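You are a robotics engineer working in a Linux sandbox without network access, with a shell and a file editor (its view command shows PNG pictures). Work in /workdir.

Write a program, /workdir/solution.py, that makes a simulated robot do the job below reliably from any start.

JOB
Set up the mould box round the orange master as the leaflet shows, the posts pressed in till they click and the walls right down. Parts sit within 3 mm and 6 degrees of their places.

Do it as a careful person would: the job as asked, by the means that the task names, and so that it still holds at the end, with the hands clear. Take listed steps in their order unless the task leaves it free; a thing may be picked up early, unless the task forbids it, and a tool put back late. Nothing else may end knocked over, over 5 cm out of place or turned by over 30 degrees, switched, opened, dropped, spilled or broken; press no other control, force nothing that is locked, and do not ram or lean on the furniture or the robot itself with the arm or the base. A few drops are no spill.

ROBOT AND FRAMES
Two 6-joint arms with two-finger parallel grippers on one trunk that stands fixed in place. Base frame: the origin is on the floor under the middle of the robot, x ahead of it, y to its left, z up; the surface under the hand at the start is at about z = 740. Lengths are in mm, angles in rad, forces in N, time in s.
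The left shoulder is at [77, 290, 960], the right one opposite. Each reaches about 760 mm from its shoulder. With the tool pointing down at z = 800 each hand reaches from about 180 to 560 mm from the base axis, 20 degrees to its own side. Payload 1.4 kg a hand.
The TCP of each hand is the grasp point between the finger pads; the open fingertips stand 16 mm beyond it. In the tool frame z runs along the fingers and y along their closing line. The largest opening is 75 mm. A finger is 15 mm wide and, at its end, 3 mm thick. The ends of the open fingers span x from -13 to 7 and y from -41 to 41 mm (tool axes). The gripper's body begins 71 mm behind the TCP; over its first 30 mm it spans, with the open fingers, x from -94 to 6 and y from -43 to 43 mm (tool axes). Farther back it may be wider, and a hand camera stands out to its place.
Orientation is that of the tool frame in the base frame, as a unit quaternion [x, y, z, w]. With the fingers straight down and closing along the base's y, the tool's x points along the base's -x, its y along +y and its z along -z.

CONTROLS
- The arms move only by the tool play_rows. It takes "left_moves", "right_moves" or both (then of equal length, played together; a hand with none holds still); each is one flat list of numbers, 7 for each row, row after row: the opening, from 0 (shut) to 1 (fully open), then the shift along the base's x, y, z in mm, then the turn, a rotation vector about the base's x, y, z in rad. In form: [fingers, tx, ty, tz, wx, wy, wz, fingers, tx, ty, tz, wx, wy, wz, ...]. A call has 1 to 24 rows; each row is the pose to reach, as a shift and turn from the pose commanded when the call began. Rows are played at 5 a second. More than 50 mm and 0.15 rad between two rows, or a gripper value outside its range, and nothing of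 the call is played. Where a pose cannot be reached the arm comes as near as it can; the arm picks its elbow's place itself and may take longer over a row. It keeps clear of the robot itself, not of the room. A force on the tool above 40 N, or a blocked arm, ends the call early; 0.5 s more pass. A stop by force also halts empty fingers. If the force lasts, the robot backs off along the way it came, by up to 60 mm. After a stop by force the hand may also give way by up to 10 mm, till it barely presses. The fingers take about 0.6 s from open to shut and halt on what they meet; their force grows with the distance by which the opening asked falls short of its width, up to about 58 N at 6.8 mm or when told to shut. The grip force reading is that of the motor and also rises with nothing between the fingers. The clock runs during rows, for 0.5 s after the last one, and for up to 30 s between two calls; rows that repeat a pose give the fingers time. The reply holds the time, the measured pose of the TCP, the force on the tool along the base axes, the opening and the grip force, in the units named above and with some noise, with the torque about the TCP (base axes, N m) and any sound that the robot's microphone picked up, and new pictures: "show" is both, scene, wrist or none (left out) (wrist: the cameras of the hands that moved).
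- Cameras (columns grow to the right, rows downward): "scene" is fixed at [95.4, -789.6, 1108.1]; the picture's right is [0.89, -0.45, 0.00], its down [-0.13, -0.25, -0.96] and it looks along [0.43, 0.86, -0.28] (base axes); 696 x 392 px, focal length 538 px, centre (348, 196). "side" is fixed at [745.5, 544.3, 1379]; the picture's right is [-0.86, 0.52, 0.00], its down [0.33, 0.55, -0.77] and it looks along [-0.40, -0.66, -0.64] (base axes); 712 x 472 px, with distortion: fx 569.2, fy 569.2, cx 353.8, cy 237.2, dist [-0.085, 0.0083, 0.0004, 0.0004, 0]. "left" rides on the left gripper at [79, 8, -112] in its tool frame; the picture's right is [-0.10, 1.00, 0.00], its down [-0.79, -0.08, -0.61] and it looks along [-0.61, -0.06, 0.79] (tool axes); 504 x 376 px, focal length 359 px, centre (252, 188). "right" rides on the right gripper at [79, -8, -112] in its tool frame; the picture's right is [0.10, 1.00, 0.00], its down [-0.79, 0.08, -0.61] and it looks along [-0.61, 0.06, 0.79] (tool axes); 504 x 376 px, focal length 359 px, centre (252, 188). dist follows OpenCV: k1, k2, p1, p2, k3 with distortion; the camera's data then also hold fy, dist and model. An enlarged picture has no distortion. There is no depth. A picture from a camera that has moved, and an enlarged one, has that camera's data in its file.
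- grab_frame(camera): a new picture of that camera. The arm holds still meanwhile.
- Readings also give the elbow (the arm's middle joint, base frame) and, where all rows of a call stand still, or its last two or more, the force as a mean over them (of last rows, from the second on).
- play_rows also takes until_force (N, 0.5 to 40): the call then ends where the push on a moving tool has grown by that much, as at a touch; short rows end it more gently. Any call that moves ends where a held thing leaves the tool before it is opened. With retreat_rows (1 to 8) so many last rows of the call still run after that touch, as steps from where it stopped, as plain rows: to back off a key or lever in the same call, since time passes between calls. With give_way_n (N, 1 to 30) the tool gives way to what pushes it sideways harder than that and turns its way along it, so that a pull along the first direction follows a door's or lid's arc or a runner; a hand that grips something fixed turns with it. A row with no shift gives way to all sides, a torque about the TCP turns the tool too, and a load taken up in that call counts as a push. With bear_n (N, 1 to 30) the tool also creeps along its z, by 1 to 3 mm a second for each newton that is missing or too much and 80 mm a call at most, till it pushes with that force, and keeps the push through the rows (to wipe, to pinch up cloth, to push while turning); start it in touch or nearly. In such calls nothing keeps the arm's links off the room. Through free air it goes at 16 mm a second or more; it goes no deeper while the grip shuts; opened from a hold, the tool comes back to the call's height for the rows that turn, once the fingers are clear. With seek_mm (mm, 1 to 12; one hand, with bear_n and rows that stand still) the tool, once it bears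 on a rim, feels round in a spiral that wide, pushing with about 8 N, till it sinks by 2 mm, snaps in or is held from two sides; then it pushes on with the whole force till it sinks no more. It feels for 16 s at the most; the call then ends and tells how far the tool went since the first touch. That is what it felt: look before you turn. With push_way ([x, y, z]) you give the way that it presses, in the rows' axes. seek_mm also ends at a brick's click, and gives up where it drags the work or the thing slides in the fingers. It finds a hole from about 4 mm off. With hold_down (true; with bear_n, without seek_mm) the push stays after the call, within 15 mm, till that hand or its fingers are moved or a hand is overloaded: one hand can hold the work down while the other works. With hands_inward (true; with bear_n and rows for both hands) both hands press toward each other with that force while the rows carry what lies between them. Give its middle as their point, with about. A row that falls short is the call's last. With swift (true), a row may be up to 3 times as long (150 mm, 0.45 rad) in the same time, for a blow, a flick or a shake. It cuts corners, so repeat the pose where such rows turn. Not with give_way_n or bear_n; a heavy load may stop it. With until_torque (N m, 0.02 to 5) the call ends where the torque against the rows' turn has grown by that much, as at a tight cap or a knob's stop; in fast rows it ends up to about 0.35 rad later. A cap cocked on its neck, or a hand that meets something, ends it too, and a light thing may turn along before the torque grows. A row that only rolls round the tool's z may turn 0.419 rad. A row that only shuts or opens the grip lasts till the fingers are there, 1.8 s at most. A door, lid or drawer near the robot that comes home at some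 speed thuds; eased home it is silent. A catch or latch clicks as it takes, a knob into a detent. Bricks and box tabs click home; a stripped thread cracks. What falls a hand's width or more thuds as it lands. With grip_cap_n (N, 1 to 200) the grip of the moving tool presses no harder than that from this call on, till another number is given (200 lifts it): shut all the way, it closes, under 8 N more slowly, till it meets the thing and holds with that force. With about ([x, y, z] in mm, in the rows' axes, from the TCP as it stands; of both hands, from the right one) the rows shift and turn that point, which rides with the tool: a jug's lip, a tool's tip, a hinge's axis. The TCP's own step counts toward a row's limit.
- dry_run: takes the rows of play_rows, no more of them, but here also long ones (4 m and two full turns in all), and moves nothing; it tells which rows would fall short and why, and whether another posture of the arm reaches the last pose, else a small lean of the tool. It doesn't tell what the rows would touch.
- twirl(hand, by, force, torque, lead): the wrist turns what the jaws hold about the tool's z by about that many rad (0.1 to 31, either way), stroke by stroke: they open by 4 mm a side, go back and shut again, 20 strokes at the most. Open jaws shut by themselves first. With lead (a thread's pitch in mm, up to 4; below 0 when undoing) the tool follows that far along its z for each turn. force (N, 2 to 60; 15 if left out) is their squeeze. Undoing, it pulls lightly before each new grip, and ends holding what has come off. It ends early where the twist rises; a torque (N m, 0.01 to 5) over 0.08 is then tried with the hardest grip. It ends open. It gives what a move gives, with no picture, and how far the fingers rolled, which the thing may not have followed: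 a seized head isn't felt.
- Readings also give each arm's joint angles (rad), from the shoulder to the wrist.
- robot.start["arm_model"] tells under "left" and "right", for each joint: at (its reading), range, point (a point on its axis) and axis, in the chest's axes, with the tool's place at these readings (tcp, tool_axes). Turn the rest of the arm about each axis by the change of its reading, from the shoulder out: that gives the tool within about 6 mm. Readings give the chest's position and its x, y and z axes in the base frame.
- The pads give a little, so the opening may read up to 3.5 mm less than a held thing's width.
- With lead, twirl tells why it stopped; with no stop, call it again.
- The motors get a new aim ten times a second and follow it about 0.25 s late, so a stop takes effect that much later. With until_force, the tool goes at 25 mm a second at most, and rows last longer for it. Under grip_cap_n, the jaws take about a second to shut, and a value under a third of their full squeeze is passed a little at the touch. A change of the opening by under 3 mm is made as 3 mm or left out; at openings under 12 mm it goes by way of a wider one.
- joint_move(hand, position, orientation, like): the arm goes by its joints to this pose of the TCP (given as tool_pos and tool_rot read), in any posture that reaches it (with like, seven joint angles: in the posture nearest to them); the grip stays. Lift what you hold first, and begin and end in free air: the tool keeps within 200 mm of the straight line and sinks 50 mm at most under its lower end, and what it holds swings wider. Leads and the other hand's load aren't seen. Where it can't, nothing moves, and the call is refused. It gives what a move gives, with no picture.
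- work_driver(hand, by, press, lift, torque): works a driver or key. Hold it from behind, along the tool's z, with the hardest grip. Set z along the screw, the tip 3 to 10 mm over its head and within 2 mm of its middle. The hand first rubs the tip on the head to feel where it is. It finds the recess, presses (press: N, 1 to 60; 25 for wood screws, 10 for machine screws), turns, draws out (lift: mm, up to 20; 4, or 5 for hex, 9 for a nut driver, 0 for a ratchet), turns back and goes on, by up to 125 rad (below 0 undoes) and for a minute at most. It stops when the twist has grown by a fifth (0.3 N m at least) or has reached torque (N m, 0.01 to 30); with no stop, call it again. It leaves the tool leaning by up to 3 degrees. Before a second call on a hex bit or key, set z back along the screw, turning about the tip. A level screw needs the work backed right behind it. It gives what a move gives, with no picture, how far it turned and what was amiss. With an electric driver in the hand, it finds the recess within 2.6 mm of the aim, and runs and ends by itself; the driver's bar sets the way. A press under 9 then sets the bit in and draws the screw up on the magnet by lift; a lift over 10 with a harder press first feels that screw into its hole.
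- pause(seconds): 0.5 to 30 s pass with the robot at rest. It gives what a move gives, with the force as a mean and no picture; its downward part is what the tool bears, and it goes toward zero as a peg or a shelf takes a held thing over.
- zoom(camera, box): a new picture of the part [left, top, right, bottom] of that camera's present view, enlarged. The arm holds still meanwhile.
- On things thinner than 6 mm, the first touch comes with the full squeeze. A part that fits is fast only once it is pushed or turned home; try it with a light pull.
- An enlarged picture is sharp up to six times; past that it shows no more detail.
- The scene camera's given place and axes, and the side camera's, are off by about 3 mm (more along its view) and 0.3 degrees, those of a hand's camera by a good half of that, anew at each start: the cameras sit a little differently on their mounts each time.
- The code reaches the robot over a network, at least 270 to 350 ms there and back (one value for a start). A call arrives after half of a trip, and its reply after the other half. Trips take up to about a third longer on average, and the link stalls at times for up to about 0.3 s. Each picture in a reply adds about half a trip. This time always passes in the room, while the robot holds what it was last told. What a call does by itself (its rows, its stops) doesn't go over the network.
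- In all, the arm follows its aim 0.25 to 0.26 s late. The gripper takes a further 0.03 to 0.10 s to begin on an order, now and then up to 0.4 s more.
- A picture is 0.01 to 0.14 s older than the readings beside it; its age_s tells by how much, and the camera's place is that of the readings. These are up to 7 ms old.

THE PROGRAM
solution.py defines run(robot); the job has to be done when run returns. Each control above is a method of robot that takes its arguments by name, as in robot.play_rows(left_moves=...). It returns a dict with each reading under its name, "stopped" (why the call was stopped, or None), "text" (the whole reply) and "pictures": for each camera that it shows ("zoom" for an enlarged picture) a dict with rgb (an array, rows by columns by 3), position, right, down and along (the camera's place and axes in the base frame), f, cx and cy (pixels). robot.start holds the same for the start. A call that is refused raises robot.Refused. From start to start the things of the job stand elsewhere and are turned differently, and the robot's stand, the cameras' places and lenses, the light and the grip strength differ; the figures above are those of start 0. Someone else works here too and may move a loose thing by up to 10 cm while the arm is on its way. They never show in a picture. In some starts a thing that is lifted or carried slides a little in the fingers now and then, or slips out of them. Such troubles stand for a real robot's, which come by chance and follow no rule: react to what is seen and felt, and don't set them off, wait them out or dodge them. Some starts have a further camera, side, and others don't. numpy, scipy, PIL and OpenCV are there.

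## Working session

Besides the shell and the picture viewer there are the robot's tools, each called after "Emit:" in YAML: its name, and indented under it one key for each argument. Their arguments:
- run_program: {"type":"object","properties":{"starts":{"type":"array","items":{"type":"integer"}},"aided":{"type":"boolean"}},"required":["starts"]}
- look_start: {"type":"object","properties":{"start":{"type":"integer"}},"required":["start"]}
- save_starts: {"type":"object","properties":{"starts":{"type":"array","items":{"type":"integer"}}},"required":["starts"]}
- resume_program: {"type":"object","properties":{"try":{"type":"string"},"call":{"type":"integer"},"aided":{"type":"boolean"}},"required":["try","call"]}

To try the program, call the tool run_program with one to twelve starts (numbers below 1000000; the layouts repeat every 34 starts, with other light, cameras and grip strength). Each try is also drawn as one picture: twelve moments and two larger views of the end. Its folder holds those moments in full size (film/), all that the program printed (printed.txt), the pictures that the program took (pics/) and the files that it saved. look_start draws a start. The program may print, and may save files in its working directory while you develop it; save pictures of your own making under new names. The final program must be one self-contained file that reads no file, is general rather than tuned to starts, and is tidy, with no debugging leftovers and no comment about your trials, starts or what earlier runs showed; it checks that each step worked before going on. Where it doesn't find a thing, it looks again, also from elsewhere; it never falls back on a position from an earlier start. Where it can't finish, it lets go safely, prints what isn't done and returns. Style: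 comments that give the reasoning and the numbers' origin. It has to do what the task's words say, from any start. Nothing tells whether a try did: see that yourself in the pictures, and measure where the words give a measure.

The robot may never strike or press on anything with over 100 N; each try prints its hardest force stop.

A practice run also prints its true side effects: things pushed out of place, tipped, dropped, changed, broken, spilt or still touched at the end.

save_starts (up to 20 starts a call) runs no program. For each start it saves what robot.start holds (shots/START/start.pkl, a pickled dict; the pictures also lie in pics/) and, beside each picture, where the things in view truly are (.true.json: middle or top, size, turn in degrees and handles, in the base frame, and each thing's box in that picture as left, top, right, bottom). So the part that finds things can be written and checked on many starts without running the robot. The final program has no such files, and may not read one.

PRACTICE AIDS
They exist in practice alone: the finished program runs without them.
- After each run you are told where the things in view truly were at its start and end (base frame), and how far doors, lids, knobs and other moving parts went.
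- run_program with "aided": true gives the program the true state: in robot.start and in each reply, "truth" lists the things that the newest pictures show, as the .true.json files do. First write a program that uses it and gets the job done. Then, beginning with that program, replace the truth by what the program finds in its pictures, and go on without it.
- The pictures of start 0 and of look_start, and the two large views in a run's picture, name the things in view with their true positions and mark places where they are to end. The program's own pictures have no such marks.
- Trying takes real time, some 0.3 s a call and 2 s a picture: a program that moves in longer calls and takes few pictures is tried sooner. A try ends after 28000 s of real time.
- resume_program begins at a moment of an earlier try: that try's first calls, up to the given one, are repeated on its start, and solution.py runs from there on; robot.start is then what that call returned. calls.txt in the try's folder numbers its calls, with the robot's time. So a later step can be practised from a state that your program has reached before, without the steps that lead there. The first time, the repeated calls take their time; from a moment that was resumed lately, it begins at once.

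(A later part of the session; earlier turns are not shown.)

```bash
cd /workdir && cat src/f_arm.py
```

```text
# ---------------------------------------------------------------- moving an arm

class Trouble(Exception):
    """A move didn't go as planned; the job looks again and makes a new plan."""


class Moved(Trouble):
    """The things aren't as they were last seen, and have to be found anew."""


class Arm:
    """One arm. Its commands are kept as joint angles, since friction and give are the joints' own."""
    # Measured on the robot. A sliding joint stops LAG short of its aim, give or take SCATTER.
    LAG = np.array([0.26, 0.78, 0.45, 0.36, 0.36, 0.32]) * DEG
    SCATTER = np.array([0.12, 0.25, 0.3, 0.2, 0.15, 0.15]) * DEG
    STIFFNESS = np.array([75, 75, 75, 11, 11, 11]) * 1000.0        # N mm per rad that the aim lies off
    GAINS = np.array([-0.55, 0, -0.5, -0.9, -0.2, 0]) * DEG     # play and sag, see Kinematics.errors

    def __init__(self, robot, side):
        self.robot, self.side = robot, side
        self.motors = Kinematics(robot.start, side)                 # as the robot reckons
        self.true = Kinematics(robot.start, side, self.GAINS)       # with the errors that the pictures show
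        self.solve = self.true.inverse
        self.held, self.in_hand, self.snapped = None, None, False
        self.shunned = []           # tool poses at which something has gone wrong
        # Where it waits: beside the robot and high up, out of the other arm's way.
        outward = np.sign(self.true.origin[1])
        self.berth = self.solve(pose(rot_z(0.5 * outward) @ np.diag([-1.0, 1, -1]), [290, 440 * outward, 960]))[0][0]
        self.read(robot.start)
        self.aim, self.aim_known, self.opening = self.q, False, 75.0
        self.lens = View(robot.start["pictures"][side])
        read_tool = pose(Rotation.from_quat(robot.start[side + "_tool_rot"]).as_matrix(), robot.start[side + "_tool_pos"])
        self.given_mount = self.mount = inv(read_tool) @ self.lens.pose

    def read(self, reply):
        self.q = np.array(reply[self.side + "_joint angles"])[Kinematics.USED]
        self.width = reply[self.side + "_gripper_width"]
        self.snapped |= "snap" in reply.get("text", "")

    @property
    def tool(self):
        return self.true.forward(self.q)

    @property
    def part(self):
        return self.tool @ self.in_hand

    def play(self, aims, **options):
        """Plays joint aims, one a row; steps over the limit for a row are split."""
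        rows = []
        low = self.motors.low.copy()
        low[2] = Kinematics.LEAST_BEND - np.arctan2(*Kinematics.FORE) + np.pi / 2 - 0.03
        aims = np.clip(aims, low + 0.005, self.motors.high - 0.005)
        for a, b in zip([self.aim, *aims], aims):
            shift, turn = gap(self.motors.forward(a), self.motors.forward(b))
            n = 1 + int(max(np.linalg.norm(shift) / 46, np.linalg.norm(turn) / 0.14))
            rows += list(np.linspace(a, b, n + 1)[1:])
        for first in range(0, len(rows), 24):
            start, some = self.motors.forward(self.aim), rows[first:first + 24]
            moves = [float(v) for T in self.motors.chain(some)[0] for v in np.r_[self.opening / 75, np.r_[gap(start, T)]]]
            reply = self.robot.play_rows(**{self.side + "_moves": moves}, **options)
            self.read(reply)
            if reply["stopped"]:
                # The robot has set its own aim near where the arm stands.
                self.aim, self.aim_known = self.q, False
            else:
                self.aim = some[-1]
            # The thinnest part reads 3.8 mm.
            if self.held and self.width < 2:
                thing = self.let_go()
                thing.astray = True
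                raise Moved("the %s slipped out" % thing.kind.name)
            if reply["stopped"]:
                raise Trouble("the %s arm stopped: %s" % (self.side, reply["stopped"]))

    def let_go(self):
        """Leaves the held thing on the books where it is now."""
        thing, self.held.T, self.held = self.held, self.part, None
        return thing

    def take_aim(self):
        """In free air: rows are relative to the robot's aim, which only joint_move sets outright."""
        T = self.motors.forward(self.aim)
        try:
            self.read(self.robot.joint_move(hand=self.side, position=T[:3, 3].tolist(),
                                            orientation=Rotation.from_matrix(T[:3, :3]).as_quat().tolist(),
                                            like=np.insert(self.aim, 2, 0).tolist()))
            self.aim_known = True
        except self.robot.Refused:
            pass

    def leaning(self, point, force):
        """How far the aims must lie beyond the joints for a point of the hand to bear down with this force.

        The robot calls an arm blocked if a joint lies 0.16 rad off its aim. A slanting push spares a slanting wrist.
        """
        forces = np.array([(x, y, -force) for x in range(-8, 9) for y in range(-8, 9)])
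        leans = forces @ self.true.jacobian(self.q, point)[:3] / self.STIFFNESS
        return leans[np.argmin(np.hypot(*forces[:, :2].T) + 300 * np.maximum(np.abs(leans).max(1) - 0.125, 0))]

    def follow(self, path, step=40.0, lean=np.zeros(6)):
        """Goes along joint angles (n, 6) at about `step` mm a row, each aim led by its joint's lag."""
        path = np.vstack([self.q, path])
        tools = self.true.chain(path)[0]
        turns = np.linalg.norm(np.diff(path, axis=0), axis=1)
        way = np.r_[0, np.cumsum(np.maximum(np.linalg.norm(np.diff(tools[:, :3, 3], axis=0), axis=1), 300 * turns) + 1e-6)]
        n = int(np.ceil(way[-1] / step)) + 2
        speed = np.minimum(np.minimum(np.arange(n) + 1, n - np.arange(n)), 3.0)
        stops = np.r_[0, np.cumsum(speed)] * way[-1] / speed.sum()
        rows = np.stack([np.interp(stops, way, joint) for joint in path.T], 1)
        aims, lead, turned = [], np.zeros(6), rows[0]
        for row in rows[1:]:
            # A joint that has hardly anywhere to go is left sticking where it is.
            going = np.abs(row - turned) > 0.15 * DEG
            lead, turned = np.where(going, np.sign(row - turned) * self.LAG, lead), np.where(going, row, turned)
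            aims.append(row + lead + lean)
        self.play(aims + aims[-1:] * 2)         # the arm needs 0.9 s to come to rest

    def line(self, start, end):
        """Joint angles along the straight way between two tool poses."""
        return self.solve([between(start, end, s) for s in np.linspace(0, 1, 9)[1:]])[0]

    def straight(self, goal, step=20.0, **options):
        self.follow(self.line(self.tool, goal), step, **options)

    def rise(self, height, step=20.0):
        self.straight(shifted(self.tool, height * UP), step)

    def lowest(self, tools):
        """How high the hand and what it holds are at their lowest, over the table or the robot's platform."""
        points = np.vstack(hand_solids(self.opening) + ([apply(self.in_hand, self.held.kind.corners)] if self.held else []))
        world = points @ tools[:, :3, :3].transpose(0, 2, 1) + tools[:, None, :3, 3]
        return (world[:, :, 2] - 70 * np.clip((195 - world[:, :, 0]) / 20, 0, 1)).min(1)

    def lifted(self, q, height):
        """The same postures, raised as far as needed to clear a height; at full reach they come inward."""
        tools = self.true.chain(q)[0]
        for _ in range(3):
            tools[:, 2, 3] += np.maximum(height - self.lowest(self.true.chain(q)[0]), 0)
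            q = self.solve(tools)[0]
        return q

    def clear_of(self, height, step=12.0):
        """Straight up till the hand and what it holds are over a height."""
        self.straight(self.true.forward(self.lifted(self.q, height)), step)

    def travel(self, goal, height):
        """Up to a height that clears the things, across by the joints, and down to the goal."""
        if not self.aim_known:
            self.clear_of(height, 20)
            self.take_aim()
        across = self.lifted(np.linspace(*self.lifted(np.vstack([self.q, self.solve(goal)[0]]), height), 25), height)
        first, last = self.true.chain(across[[0, -1]])[0]
        self.follow(np.vstack([self.line(self.tool, first), across, self.line(last, goal)]))
        self.aim_known &= np.abs(self.aim - self.q).max() < 2.5 * DEG

    def nudge(self, errors, held_still=()):
        """One small move that makes errors(q) least; a joint that moves lands a little off, so few are moved."""
        now = errors(self.q)
        slopes = np.stack([(errors(self.q + 1e-3 * e) - now) / 1e-3 for e in np.eye(6)], 1)
        best, least = np.zeros(6), np.inf
        for moved in np.array(list(product((False, True), repeat=6))[1:]):
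            if not moved[list(held_still)].any():
                A = slopes[:, moved]
                turn = np.linalg.solve(A.T @ A + np.eye(moved.sum()) / (6 * DEG) ** 2, -A.T @ now)
                cost = ((now + A @ turn) ** 2).sum() + ((A * self.SCATTER[moved]) ** 2).sum()
                if cost < least:
                    best, least = np.zeros(6), cost
                    best[moved] = turn
        aim = self.q + best + np.sign(best) * self.LAG
        # A joint that stuck though it was asked the same way before is asked a little harder.
        stuck = np.sign(best) * (self.aim - aim) > -0.1 * DEG
        self.play([np.where(stuck & (best != 0), self.aim + np.sign(best) * 0.15 * DEG, aim)] * 3)

    def settle(self, errors, tries):
        """Nudges till no error is over 1; tells whether that was reached."""
        for _ in range(tries):
            if np.abs(errors(self.q)).max() < 1:
                return True
            self.robot.note("nudge", errors(self.q))  #DEV
            self.nudge(errors)
        return np.abs(errors(self.q)).max() < 1

    def sunk(self, q, point, depth):
        """The joint angles at which the shoulder alone has lowered a point (tool axes) by `depth`."""
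        rate = self.true.jacobian(q, apply(self.true.forward(q), point))[2, 1]
        return q - np.eye(6)[1] * depth / rate

    def sink(self, point, depth):
        """Lowers by the shoulder alone: the other joints stick, so the way is an arc that is known exactly."""
        goal = self.aim.copy()
        goal[1] = self.sunk(self.q, point, depth)[1] + self.LAG[1]
        self.play([*np.linspace(self.aim, goal, 6)[1:], goal, goal])

    def relax(self):
        """Takes the aim back to where the arm stands, so that it won't jump when the fingers open."""
        self.play([*np.linspace(self.aim, self.q, 4)[1:], self.q])

    def grip(self, opening, **options):
        self.opening = opening
        self.play([self.aim], **options)

    def aimed(self, target, azimuth, slant, distance, roll=0.0):
        """Tool pose that shows the target clear of the fingers, in the middle of the picture's upper half."""
        ray = unit(self.mount[:3, :3] @ [0, -0.24, 1])
        R = rot_z(azimuth) @ rot([0, np.arcsin(-ray[0]) - slant * DEG, 0]) @ np.diag([-1.0, 1, -1]) @ rot(roll * DEG * ray)
        return pose(R, target - R @ (self.mount[:3, 3] + distance * ray))

    def facing(self, height, target, distance, turn=0.0, slant=0.0, roll=0.0):
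        """Tool pose within reach that shows the target, with the hand above a height (None if there is none).

        It looks `turn` degrees aside from the shoulder's line, from at least that distance and `slant` off the vertical.
        """
        azimuth = np.arctan2(*(target - self.true.origin)[1::-1]) + turn * DEG
        for steep, back in sorted(product(np.arange(slant, 70, 5), range(0, 200, 20)), key=lambda way: way[0] + way[1] / 5):
            T = self.aimed(target, azimuth, steep, distance + back, roll)
            if self.solve(T)[1][0] > 0.05 and self.lowest(T[None])[0] > height:
                return T
        return None

    def body(self, q):
        """Balls (middles, radii) that hold the arm and its hand in each of these postures."""
        tools, joints, _ = self.true.chain(q)
        links = np.concatenate([np.linspace(joints[:, k], joints[:, k + 1], 7) for k in (1, 2, 3)]).reshape(-1, 3)
        hand = np.vstack([apply(T, hand_points(75)[0][::25]) for T in tools])
        return np.vstack([links, hand]), np.r_[np.full(len(links), 60.0), np.full(len(hand), 12.0)]

    def sees(self, tools, points):
        """For each tool pose the share of the points that lie in the camera's picture; a grazing sight counts less."""
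        cameras = tools @ self.mount
        rays = points - cameras[:, None, :3, 3]
        steep = np.clip(-2 * unit(rays)[:, :, 2], 0, 1) ** 2
        return (self.lens.inside(self.lens.pixels(rays @ cameras[:, :3, :3]), 8) * steep).mean(1)

    def view(self, picture):
        """The picture, with the camera where it truly is."""
        view = View(picture)
        view.q = self.motors.inverse(view.pose @ inv(self.given_mount))[0][0]
        view.tool = self.true.forward(view.q)
        view.side = self.side  #DEV
        view.pose = view.tool @ self.mount
        # The fingers recede behind their pads, so a thin wall shows between them to its far end.
        view.covers = [(hand_shape(round(max(self.width + 1, 9))), view.tool, 0.0 if self.held else 1.5)]
        return view

    def picture(self):
        return self.view(self.robot.grab_frame(camera=self.side)["pictures"][self.side])

    def zoom(self, points, most=4.0):
        """An enlarged picture that holds the points, as far as the camera sees them."""
        self.lens.pose, size = self.tool @ self.mount, self.lens.size
        pixels = np.clip(self.lens.project(points), 0, size)
        share = np.clip(((np.ptp(pixels, axis=0) + 24) / size).max(), 1 / most, 1)
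        if share > 0.85:
            return self.picture()
        corner = np.clip((pixels.min(0) + pixels.max(0) - share * size) / 2, 0, (1 - share) * size)
        box = [int(v) for v in (*corner, *(corner + share * size))]
        return self.view(self.robot.zoom(camera=self.side, box=box)["pictures"]["zoom"])

    def find_mount(self, view):
        """The open fingers show how far the camera sits from its given place. Tells whether they did."""
        view.covers = []
        T, support = fit([(view, [])], finger_edges(), view.tool, (2, 2, 2, 0.15, 0.15, 0.15), 5, view.tool[:3, :3])
        if support > 0.6:
            self.mount = pose(None, -(inv(view.tool) @ T)[:3, 3]) @ self.mount
        return support > 0.6
```

```bash
cd /workdir && cat src/g_scene.py
```

```text
# ---------------------------------------------------------------- knowing where things are

COUNTS = {kind: len(places) for kind, places in STEPS}
# Places to look at, each a hand's picture apart: a first round, and a second one between them.
FIRST_LOOKS = [(x, y) for y, xs in ((130, (330, 490, 650)), (350, (650, 490, 330)), (-50, (330, 490, 650)), (-250, (650, 490, 330))) for x in xs]
SECOND_LOOKS = [(x, y) for y in (460, 240, 40, -150, -350) for x in (260, 410, 570, 720)]
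FLOOR = np.array([(x, y, TABLE) for x in range(150, 720, 6) for y in range(-380, 550, 6)])


def like_turn(kind, T, near):
    """Of the poses that look the same as T, the one nearest to another."""
    if kind.round:
        return nudged(pose(near[:3, :3], T[:3, 3]), np.zeros(3), turn_between(near[:3, 2], T[:3, 2]))
    return max(T @ kind.turns, key=lambda U: (U[:3, :3] * near[:3, :3]).sum())


def farthest(kind, A, B):
    """How far (mm) the corner that moves most goes from one pose to the other."""
    return np.linalg.norm(apply(A, kind.corners) - apply(like_turn(kind, B, A), kind.corners), axis=1).max()


def levelled(kind, T):
    """The pose with its tilt taken out, if it is near one of the kind's ways to rest."""
    ups = [rest[2, :3] @ turn[:3, :3] for rest in kind.rests for turn in kind.turns]
    up = T[:3, :3] @ max(ups, key=lambda up: up @ T[2, :3])
    if up[2] < np.cos(8 * DEG):
        return T
    return nudged(T @ pose(None, kind.middle), np.zeros(3), np.cross(up, UP)) @ pose(None, -kind.middle)


def rested(thing, slabs):
    """Pictures put things up to 4 mm too low: the pose raised till it is free of the table and the slabs, if so little does it."""
    for up in np.arange(0, 6, 0.5):
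        points = apply(thing.T, thing.kind.shape.points) + up * UP
        if points[:, 2].min() > TABLE - 0.3 and all(slab.kind.bulk.distance(apply(inv(slab.T), points)).min() > 1 for slab in slabs):
            return shifted(thing.T, up * UP)
    return thing.T


class Scene:
    """The arms' cameras, and what they have shown of the things on the table."""

    def __init__(self, robot):
        self.robot = robot
        self.arms = [Arm(robot, "left"), Arm(robot, "right")]
        self.things, self.plate, self.wood = [], None, np.zeros(len(FLOOR), bool)
        self.working, self.parked, self.watcher = self.arms[0], None, None

    def partner(self, arm):
        return self.arms[arm is self.arms[0]]

    def others(self, *some):
        return [thing for thing in self.things if thing not in some]

    def built(self):
        return [thing for thing in self.things if thing.place is not None]

    def height(self):
        """A height at which the hand clears everything; a post in its holder is the tallest loose thing."""
        resting = self.others(*[arm.held for arm in self.arms])
        return max([TABLE + 76] + [apply(thing.T, thing.kind.corners)[:, 2].max() for thing in resting]) + 28

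    def park(self, arm):
        if self.parked is not arm:
            arm.travel(arm.true.forward(arm.berth), self.height())
        self.parked, self.watcher = arm, None

    def travel(self, arm, goal):
        self.park(self.partner(arm))
        self.working = arm
        arm.travel(goal, self.height())

    def post_watcher(self, arm, shape, T, tools):
        """Brings the idle arm's camera to where it sees a shape at T from another side than the working arm's does.

        It keeps 50 mm clear of the working arm, as that stands and at the given tool poses.
        """
        other, middle = self.partner(arm), apply(T, shape.points.mean(0))
        target, own = (middle + self.plate.middle) / 2, unit((middle - (tools[0] @ arm.mount)[:3, 3])[:2])
        poses = np.array([other.aimed(target, azimuth * DEG, slant, distance)
                          for azimuth in range(-135, 136, 15) for slant in (30, 43, 56) for distance in (330, 390, 450, 510)])
        q, margin = other.solve(poses)
        postures = np.vstack([arm.q, arm.solve(tools)[0]])
        covers = [(hand_shape(round(arm.width)), tools[0], 3.0), *[(thing.kind.shape, thing.T, 0.0) for thing in self.built()]]
        merits = np.zeros(len(poses))
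        for i in np.flatnonzero((margin > 0.05) & (other.lowest(poses) > self.height())):
            other.lens.pose = poses[i] @ other.mount
            ray = middle - other.lens.pose[:3, 3]
            merits[i] = shown(other.lens, shape, T, covers) * (0.3 + abs(own[0] * ray[1] - own[1] * ray[0]) / np.linalg.norm(ray)) / np.linalg.norm(ray)
        for i in np.argsort(-merits)[:np.count_nonzero(merits)]:
            if spacing(arm, postures, other, np.linspace(other.q, q[i], 4)[1:]) > 50:
                self.parked = None
                other.travel(poses[i], self.height())
                self.watcher = other
                return

    def turn_to(self, arm, target, *how):
        """Brings the arm's camera to bear on a point; tells whether the arm can do so."""
        goal = arm.facing(self.height() - 20, np.asarray(target, float), *how)
        if goal is not None:
            if not arm.held:
                arm.opening = 75.0
            self.travel(arm, goal)
        return goal is not None

    def nearer_arm(self, point):
        return min(self.arms, key=lambda arm: np.linalg.norm(arm.true.origin[:2] - point[:2]) - 120 * (arm is self.working))

    def covers(self, view, *but):
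        """What may hide something in this view, the other hand included; the margins allow for the doubt about its place."""
        hands = [(hand_shape(round(arm.width + 1)), arm.tool, 3.0) for arm in self.arms if np.linalg.norm((arm.tool @ arm.mount - view.pose)[:3, 3]) > 50]
        held = [(arm.held.kind.shape, arm.part, 2.0) for arm in self.arms if arm.held and arm.held not in but]
        return hands + held + [(thing.kind.shape, thing.T, 1.0) for thing in self.others(*but, *[arm.held for arm in self.arms])
                               if view.inside(view.project(thing.middle), -view.f / 3)]

    def set_plate(self, T):
        self.plate.T = T
        for thing in self.built():
            thing.T = T @ thing.place

    # ------------------------------------------------------------ the arms' own errors

    def spot_plate(self, view, centre, radius):
        """The plate's pose in a wide picture whose camera may be some degrees off, or None."""
        fits = [fit([(view, [])], PLATE.shape, T, (20, 20, 12, 3, 3, 4), reach)
                for score, T in search(view, PLATE, centre, radius, 5.0, 3) if score > 0.3 for reach in (16, 8)]
        T, support = max(fits, key=lambda found: found[1], default=(None, 0))
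        self.robot.note("spot", support, T)  #DEV
        return T if support > 0.45 else None

    def calibrate(self):
        """Sees the plate from seven postures of each arm and finds the joints' errors that make them agree."""
        for arm in self.arms:
            if not arm.find_mount(arm.view(self.robot.start["pictures"][arm.side])):
                arm.grip(75.0)
                arm.find_mount(arm.picture())
        for _ in range(3):
            sightings, T = [], None
            for x, y in sorted(FIRST_LOOKS + SECOND_LOOKS + [(450, 0)], key=lambda at: np.hypot(at[0] - 450, at[1]))[:12]:
                arm = self.nearer_arm(np.array([x, y + 1]))
                if T is None and self.turn_to(arm, [x, y, TABLE], 400, 0, 15):
                    T = self.spot_plate(arm.picture(), np.array([x, y]), 220)
            if T is None:
                continue
            for arm in self.arms:
                for how in ((290, 0, 25, 0), (250, 35, 35, 15), (250, -35, 35, -15), (260, 0, 52, 0),
                            (250, 0, 15, 60), (250, 0, 15, -60), (330, 0, 35, 0)):
                    if self.turn_to(arm, [*T[:2, 3], TABLE + PLATE_TOP], *how):
                        view = arm.picture()
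                        seen = self.spot_plate(view, T[:2, 3], 140)
                        if seen is not None:
                            sightings.append((arm, view.q, inv(view.pose) @ seen))
                            self.agree(sightings)
                            T = arm.true.forward(view.q) @ arm.mount @ sightings[-1][2]
            if all(sum(arm is s[0] for s in sightings) >= 4 for arm in self.arms):
                T, misses = self.agree(sightings)
                print("cal", len(sightings), misses.max().round(1), [(a.true.offsets / DEG).round(1) for a in self.arms])  #DEV
                # The joints' play leaves about 1 mm; far more means that the plate was moved meanwhile.
                if np.sort(misses)[-2] < 4:
                    self.plate = Thing(PLATE, T)
                    self.things.append(self.plate)
                    return
        raise Trouble("the base plate wasn't found")

    def agree(self, sightings):
        """Sets the joints' offsets; gives the plate's pose and how far (mm) each sighting misses it."""
        def seen():
            return [arm.true.forward(q) @ arm.mount @ T for arm, q, T in sightings]

        def plate(x):
            return pose(rot_z(x[14] * DEG), [x[12], x[13], TABLE])

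        def misses(x):
            for arm, offsets in zip(self.arms, x[:12].reshape(2, 6)):
                arm.true.set_offsets(offsets * DEG)
            # A turn counts as it would at 300 mm; the plate looks the same turned by half a turn.
            gaps = [np.r_[gap(plate(x), T @ PLATE.turns[int(T[:3, 0] @ plate(x)[:3, 0] < 0)])] for T in seen()]
            return np.r_[(gaps * np.array([1, 1, 1, 300, 300, 300])).ravel(), x[:12] / np.tile([0.8, 0.6, 0.7, 2, 2, 2.5], 2)]

        last = seen()[-1]
        first = np.r_[np.zeros(12), last[:2, 3], np.arctan2(last[1, 0], last[0, 0]) / DEG]
        x = least_squares(misses, first, loss="soft_l1", max_nfev=40).x
        return plate(x), np.sqrt((misses(x)[:-12].reshape(-1, 6) ** 2).mean(1))

    # ------------------------------------------------------------ the plate

    def assembly(self, *but):
        shape = Shape()
        for thing in [self.plate, *self.built()]:
            if thing not in but:
                shape.join(thing.kind.shape, inv(self.plate.T) @ thing.T)
        return shape

    def see_plate(self, view, reach, *but):
        """The pose of the plate, with what is built on it, as this view has it; None if it isn't about where it was."""
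        shape, last = self.assembly(*but), self.plate.T
        covers = self.covers(view, self.plate, *[thing for thing in self.built() if thing not in but])
        spread = (reach, reach, 3, 0.7, 0.7, 1.5)
        T, support = best_fit([(view, covers)], shape, last, [], spread, reach)
        if support < 0.5:
            turned = [last @ pose(rot_z(a * DEG)) for a in (-2, 0, 2)]
            T, support = best_fit([(view, covers)], shape, last, sweep(view, shape, turned, lattice(reach + 4, reach + 4, 4), covers), spread, reach)
        self.robot.note("plate", view.side, support, self.plate.T, T, view.tool, [(t.kind.name, t.place) for t in self.built() if t not in but])  #DEV
        return T if support > 0.38 else None

    def find_plate(self):
        """Faces the plate with an empty hand; someone may have moved it by up to 10 cm."""
        for arm, turn in product([self.watcher or self.working, self.partner(self.watcher or self.working)], (0, 35, -35)):
            if not arm.held and self.turn_to(arm, self.plate.middle, 300, turn, 20):
                view = arm.picture()
                T = self.see_plate(view, 8)
                if T is None:
                    T = self.spot_plate(view, self.plate.middle, 150)
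                if T is not None:
                    return self.set_plate(like_turn(PLATE, pose(rot_z(np.arctan2(T[1, 0], T[0, 0])), [*T[:2, 3], TABLE]), self.plate.T))
        raise Trouble("the base plate isn't seen")

    # ------------------------------------------------------------ the parts

    def examine(self, arm, kind, starts, but=()):
        """Fits a thing that lies about at one of these poses in an enlarged picture.

        Gives its pose, and how well the edges bear it out (None if it is hidden).
        """
        view = arm.zoom(apply(starts[0], kind.corners))
        covers, spread = self.covers(view, *but), (5, 5, 2, 1.5, 1.5, 4)
        if shown(view, kind.shape, starts[0], covers) < 0.2:
            return starts[0], None
        fits = [fit([(view, covers)], kind.shape, start, spread, reach) for start in starts for reach in (5, 2.5)]
        if 0.15 < max(support for _, support in fits) < 0.65:
            fits += [fit([(view, covers)], kind.shape, shifted(start, step * way), spread, 3)
                     for start in starts[:2] for way in view.pose[:3, :2].T for step in (-4.5, 4.5)]
        self.robot.note("examine", arm.side, kind.name, starts[0], fits, view.tool)  #DEV
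        return max(fits, key=lambda found: found[1])

    def taken(self, kind, T, but=()):
        """Whether a known thing is where this one is supposed to be; holders do hold things."""
        middle = apply(T, kind.middle)
        return kind in COUNTS and any(np.linalg.norm(thing.middle - middle) < 18 if thing.kind is kind else
                                      thing.kind.shape.distance(apply(inv(thing.T), middle[None]))[0] < 0 for thing in self.others(*but))

    def missing(self, kind):
        return max(COUNTS[kind] - sum(thing.kind is kind for thing in self.things), 0)

    def free_places(self, kind):
        done = [thing.place for thing in self.built() if thing.kind is kind and thing.home]
        return np.array([place for place in dict(STEPS)[kind] if not any(np.allclose(place[:2, 3], T[:2, 3]) for T in done)])

    def sighted(self, arm, view, kind, centre, radius, but=()):
        """What the arm's present view shows of a kind, besides the known things, as (merit, pose), best first."""
        found = []
        for score, T in search(view, kind, centre, radius, 2.8):
            reach = min(np.linalg.norm(apply(T, kind.middle) - other.true.origin) for other in self.arms)
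            if score > 0.4 and reach < 760 and not self.taken(kind, T, but) and len(found) <= COUNTS.get(kind, 0):
                T, support = self.examine(arm, kind, [T, *end_for_end(kind, T)[::2]] if T[2, 2] < 0.5 else [T], but)
                self.robot.note("cand", arm.side, kind.name, score, support or 0, T)  #DEV
                if support and support > 0.4:
                    found.append((score * support, levelled(kind, T)))
        return sorted(found, key=lambda entry: -entry[0])

    def confirm(self, arm, kind, T, but=()):
        """Looks from another side, where a picture or a shadow no longer fits. Gives the thing, or None."""
        middle = apply(T, kind.middle)
        for turn in (40, -40, 0):
            if self.turn_to(arm, middle, 240, turn, 25):
                for merit, again in self.sighted(arm, arm.picture(), kind, middle, 16, but)[:1]:
                    self.robot.note("confirm", kind.name, merit, np.linalg.norm(apply(again, kind.middle) - middle), again)  #DEV
                    if merit > 0.28 and np.linalg.norm(apply(again, kind.middle) - middle) < 10:
                        return Thing(kind, again, merit)
                if turn < 0:
                    break
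        return None

    def survey(self, looks, kinds, holders):
        """Looks at places for parts of these kinds; notes what looks like holders, and where bare wood shows."""
        for x, y, turn in looks:
            arm = self.arms[0] if y > 20 else self.arms[1]
            if self.turn_to(arm, [x, y, TABLE], 340, turn, 5):
                view, centre = arm.picture(), np.array([x, y])
                pixels = view.project(FLOOR)
                self.wood |= view.inside(pixels) & (sample(view.clear(), pixels) > 0.5) & (np.abs(sample(view.tints(), pixels)) < [0.08, 0.15, 0.6]).all(1)
                for kind in holders:
                    for score, T in search(view, kind, centre, 300, 4.0, 3):
                        T, support = fit([(view, [])], kind.shape, T, (5, 5, 1, 0.7, 0.7, 5), 5)
                        holders[kind].append((score * support, T))
                found = [(*entry, kind) for kind in kinds for entry in self.sighted(arm, view, kind, centre, 260)]
                for merit, T, kind in sorted(found, key=lambda entry: -entry[0]):
                    # A picture in the leaflet may pass for a part, until a better one turns up.
                    weakest = min((thing for thing in self.things if thing.kind is kind), key=lambda thing: thing.merit, default=None)
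                    if (self.missing(kind) or merit > weakest.merit - 0.1) and not self.taken(kind, T):
                        thing = self.confirm(arm, kind, T)
                        if thing and not self.taken(kind, thing.T) and (self.missing(kind) or thing.merit > weakest.merit):
                            self.things = [*self.others(None if self.missing(kind) else weakest), thing]

    def bare(self, spot, radius):
        """Whether nothing unknown lies round a spot of the table."""
        return self.wood[np.hypot(*(FLOOR - spot)[:, :2].T) < radius].mean() > 0.92

    def find_holder(self, kind, candidates):
        """Wood on wood is easily mistaken, so the likeliest places of a holder are looked at from close by."""
        strangers = np.array([[*thing.middle[:2], TABLE + 10] for thing in self.things if thing.kind is not (POST if kind is POST_HOLDER else FUNNEL)])
        candidates = [(merit, T) for merit, T in candidates if kind.bulk.distance(apply(inv(T), strangers)).min() > 0]
        likeliest = [candidates[i][1] for i in apart(np.array([T[:2, 3] for _, T in candidates]), np.array([merit for merit, _ in candidates]), 4)]
        for T in likeliest:
            if self.turn_to(self.nearer_arm(T[:3, 3]), T[:3, 3], 260, 30, 10):
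                for merit, found in self.sighted(self.working, self.working.picture(), kind, T[:3, 3], 16)[:1]:
                    self.robot.note("confirm", kind.name, merit, 0, found)  #DEV
                    if merit > 0.3:
                        return [Thing(kind, found)]
        return [Thing(kind, T) for T in likeliest[:1]]

    def find_all(self):
        """Finds the loose parts anew, and the holders, which only have to be kept clear of."""
        before, holders = self.things, {POST_HOLDER: [], FUNNEL_HOLDER: []}
        self.things = [self.plate, *[thing for thing in before if thing.place is not None or thing.astray or thing is self.working.held]]
        self.wood[:] = False
        self.survey([(x, y, 0) for x, y in FIRST_LOOKS], [kind for kind in COUNTS if self.missing(kind)], holders)
        for x, y in SECOND_LOOKS:
            if any(map(self.missing, COUNTS)):
                self.survey([(x, y, 20)], [kind for kind in COUNTS if self.missing(kind)], holders)
        # The four walls stand in a row in their holder.
        rack = [thing for thing in before if thing.kind is WALL_HOLDER]
        walls = [thing for thing in self.others(*self.built()) if thing.kind in (WHITE, BLUE) and not thing.astray]
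        if len(walls) == 4 and not rack:
            yaw = np.angle(sum((wall.T[0, 0] + 1j * wall.T[1, 0]) ** 2 for wall in walls)) / 2
            rack = [Thing(WALL_HOLDER, pose(rot_z(yaw), [*np.mean([wall.middle for wall in walls], 0)[:2], TABLE]))]
        self.things += rack
        for kind, candidates in holders.items():
            self.things += self.find_holder(kind, candidates)
        for kind in [kind for kind in COUNTS for _ in range(self.missing(kind))]:
            last = next((thing.middle for thing in before if thing.kind is kind and not self.taken(kind, thing.T)), self.plate.middle)[:2]
            self.seek(kind, sorted([tuple(last), *FIRST_LOOKS, *SECOND_LOOKS], key=lambda at: np.linalg.norm(at - last)))
        for thing in self.things:
            self.wood |= thing.kind.bulk.distance(apply(inv(thing.T), FLOOR + 10 * UP)) < 12
        self.robot.note("things", [(t.kind.name, t.T) for t in self.things])  #DEV

    # ------------------------------------------------------------ parts that have fallen

    def look_round(self, arms, target):
        """Pictures of a place from three sides for each arm; where it is on the plate, that puts the cameras' places right."""
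        views = []
        for arm, (turn, slant) in product(arms, ((40, 35), (0, 10), (-40, 35))):
            if self.turn_to(arm, target, 240, turn, slant):
                views.append(arm.picture())
                T = self.see_plate(views[-1], 8) if np.hypot(*(target - self.plate.middle)[:2]) < 90 else None
                if T is not None:
                    views[-1].move(self.plate.T @ inv(T))
        return views

    def lodge(self, thing, clicked=False):
        """Counts a part as built in if it sits in a free place, and as home if it is right down. Tells whether it sits."""
        for place in self.free_places(thing.kind):
            place = inv(self.plate.T) @ like_turn(thing.kind, self.plate.T @ place, thing.T)
            shift, turn = gap(self.plate.T @ place, thing.T)
            if np.hypot(*shift[:2]) < 3 and shift[2] < thing.kind.inside and np.linalg.norm(turn) < 6 * DEG:
                thing.home, thing.astray = clicked if thing.kind is POST else shift[2] < 2, False
                thing.place = place if thing.home else shifted(place, max(shift[2], 0) * UP)
                thing.T = self.plate.T @ thing.place
                return True
        return False

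    def seek(self, kind, looks):
        """Looks at places in turn for a part that may lie anyhow, and adds it to the things. Tells whether it was found."""
        def screened(view):
            view.covers += [(thing.kind.shape, thing.T, 1.0) for thing in self.things if thing.kind is kind and thing is not self.working.held]
            return view

        tried = []
        for at in np.array(looks):
            arm = self.nearer_arm(at)
            if self.turn_to(arm, [*at, TABLE], 320, 0, 5):
                for score, T in search(screened(arm.picture()), kind, at, 200, 4.0, 4, kind.falls()):
                    middle = apply(T, kind.middle)
                    self.robot.note("fallen?", kind.name, score, middle)  #DEV
                    if score > 0.42 and len(tried) < 8 and all(np.hypot(*(middle - other)[:2]) > 30 for other in tried):
                        tried.append(middle)
                        T, merit = locate([(screened(view), self.covers(view)) for view in self.look_round([arm], middle)], kind, middle)
                        self.robot.note("fallen", kind.name, merit, T)  #DEV
                        if merit > 0.4 and not self.taken(kind, T):
                            # A white wall is the same upside down.
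                            self.things.append(Thing(kind, end_for_end(kind, T)[0] if kind is WHITE and T[2, 2] < 0 else T))
                            self.things[-1].astray = not self.lodge(self.things[-1])
                            return True
        return False

    def find_strays(self):
        """Seeks the parts that may have fallen, round where they were last. Tells whether there were some, and all were found."""
        strays = [thing for thing in self.things if thing.astray and thing is not self.working.held]
        self.things = self.others(*strays)
        return bool(strays) and all([self.seek(thing.kind, thing.middle[:2] + [(0, 0), (70, 50), (-70, 50), (0, -90)]) for thing in strays])
```

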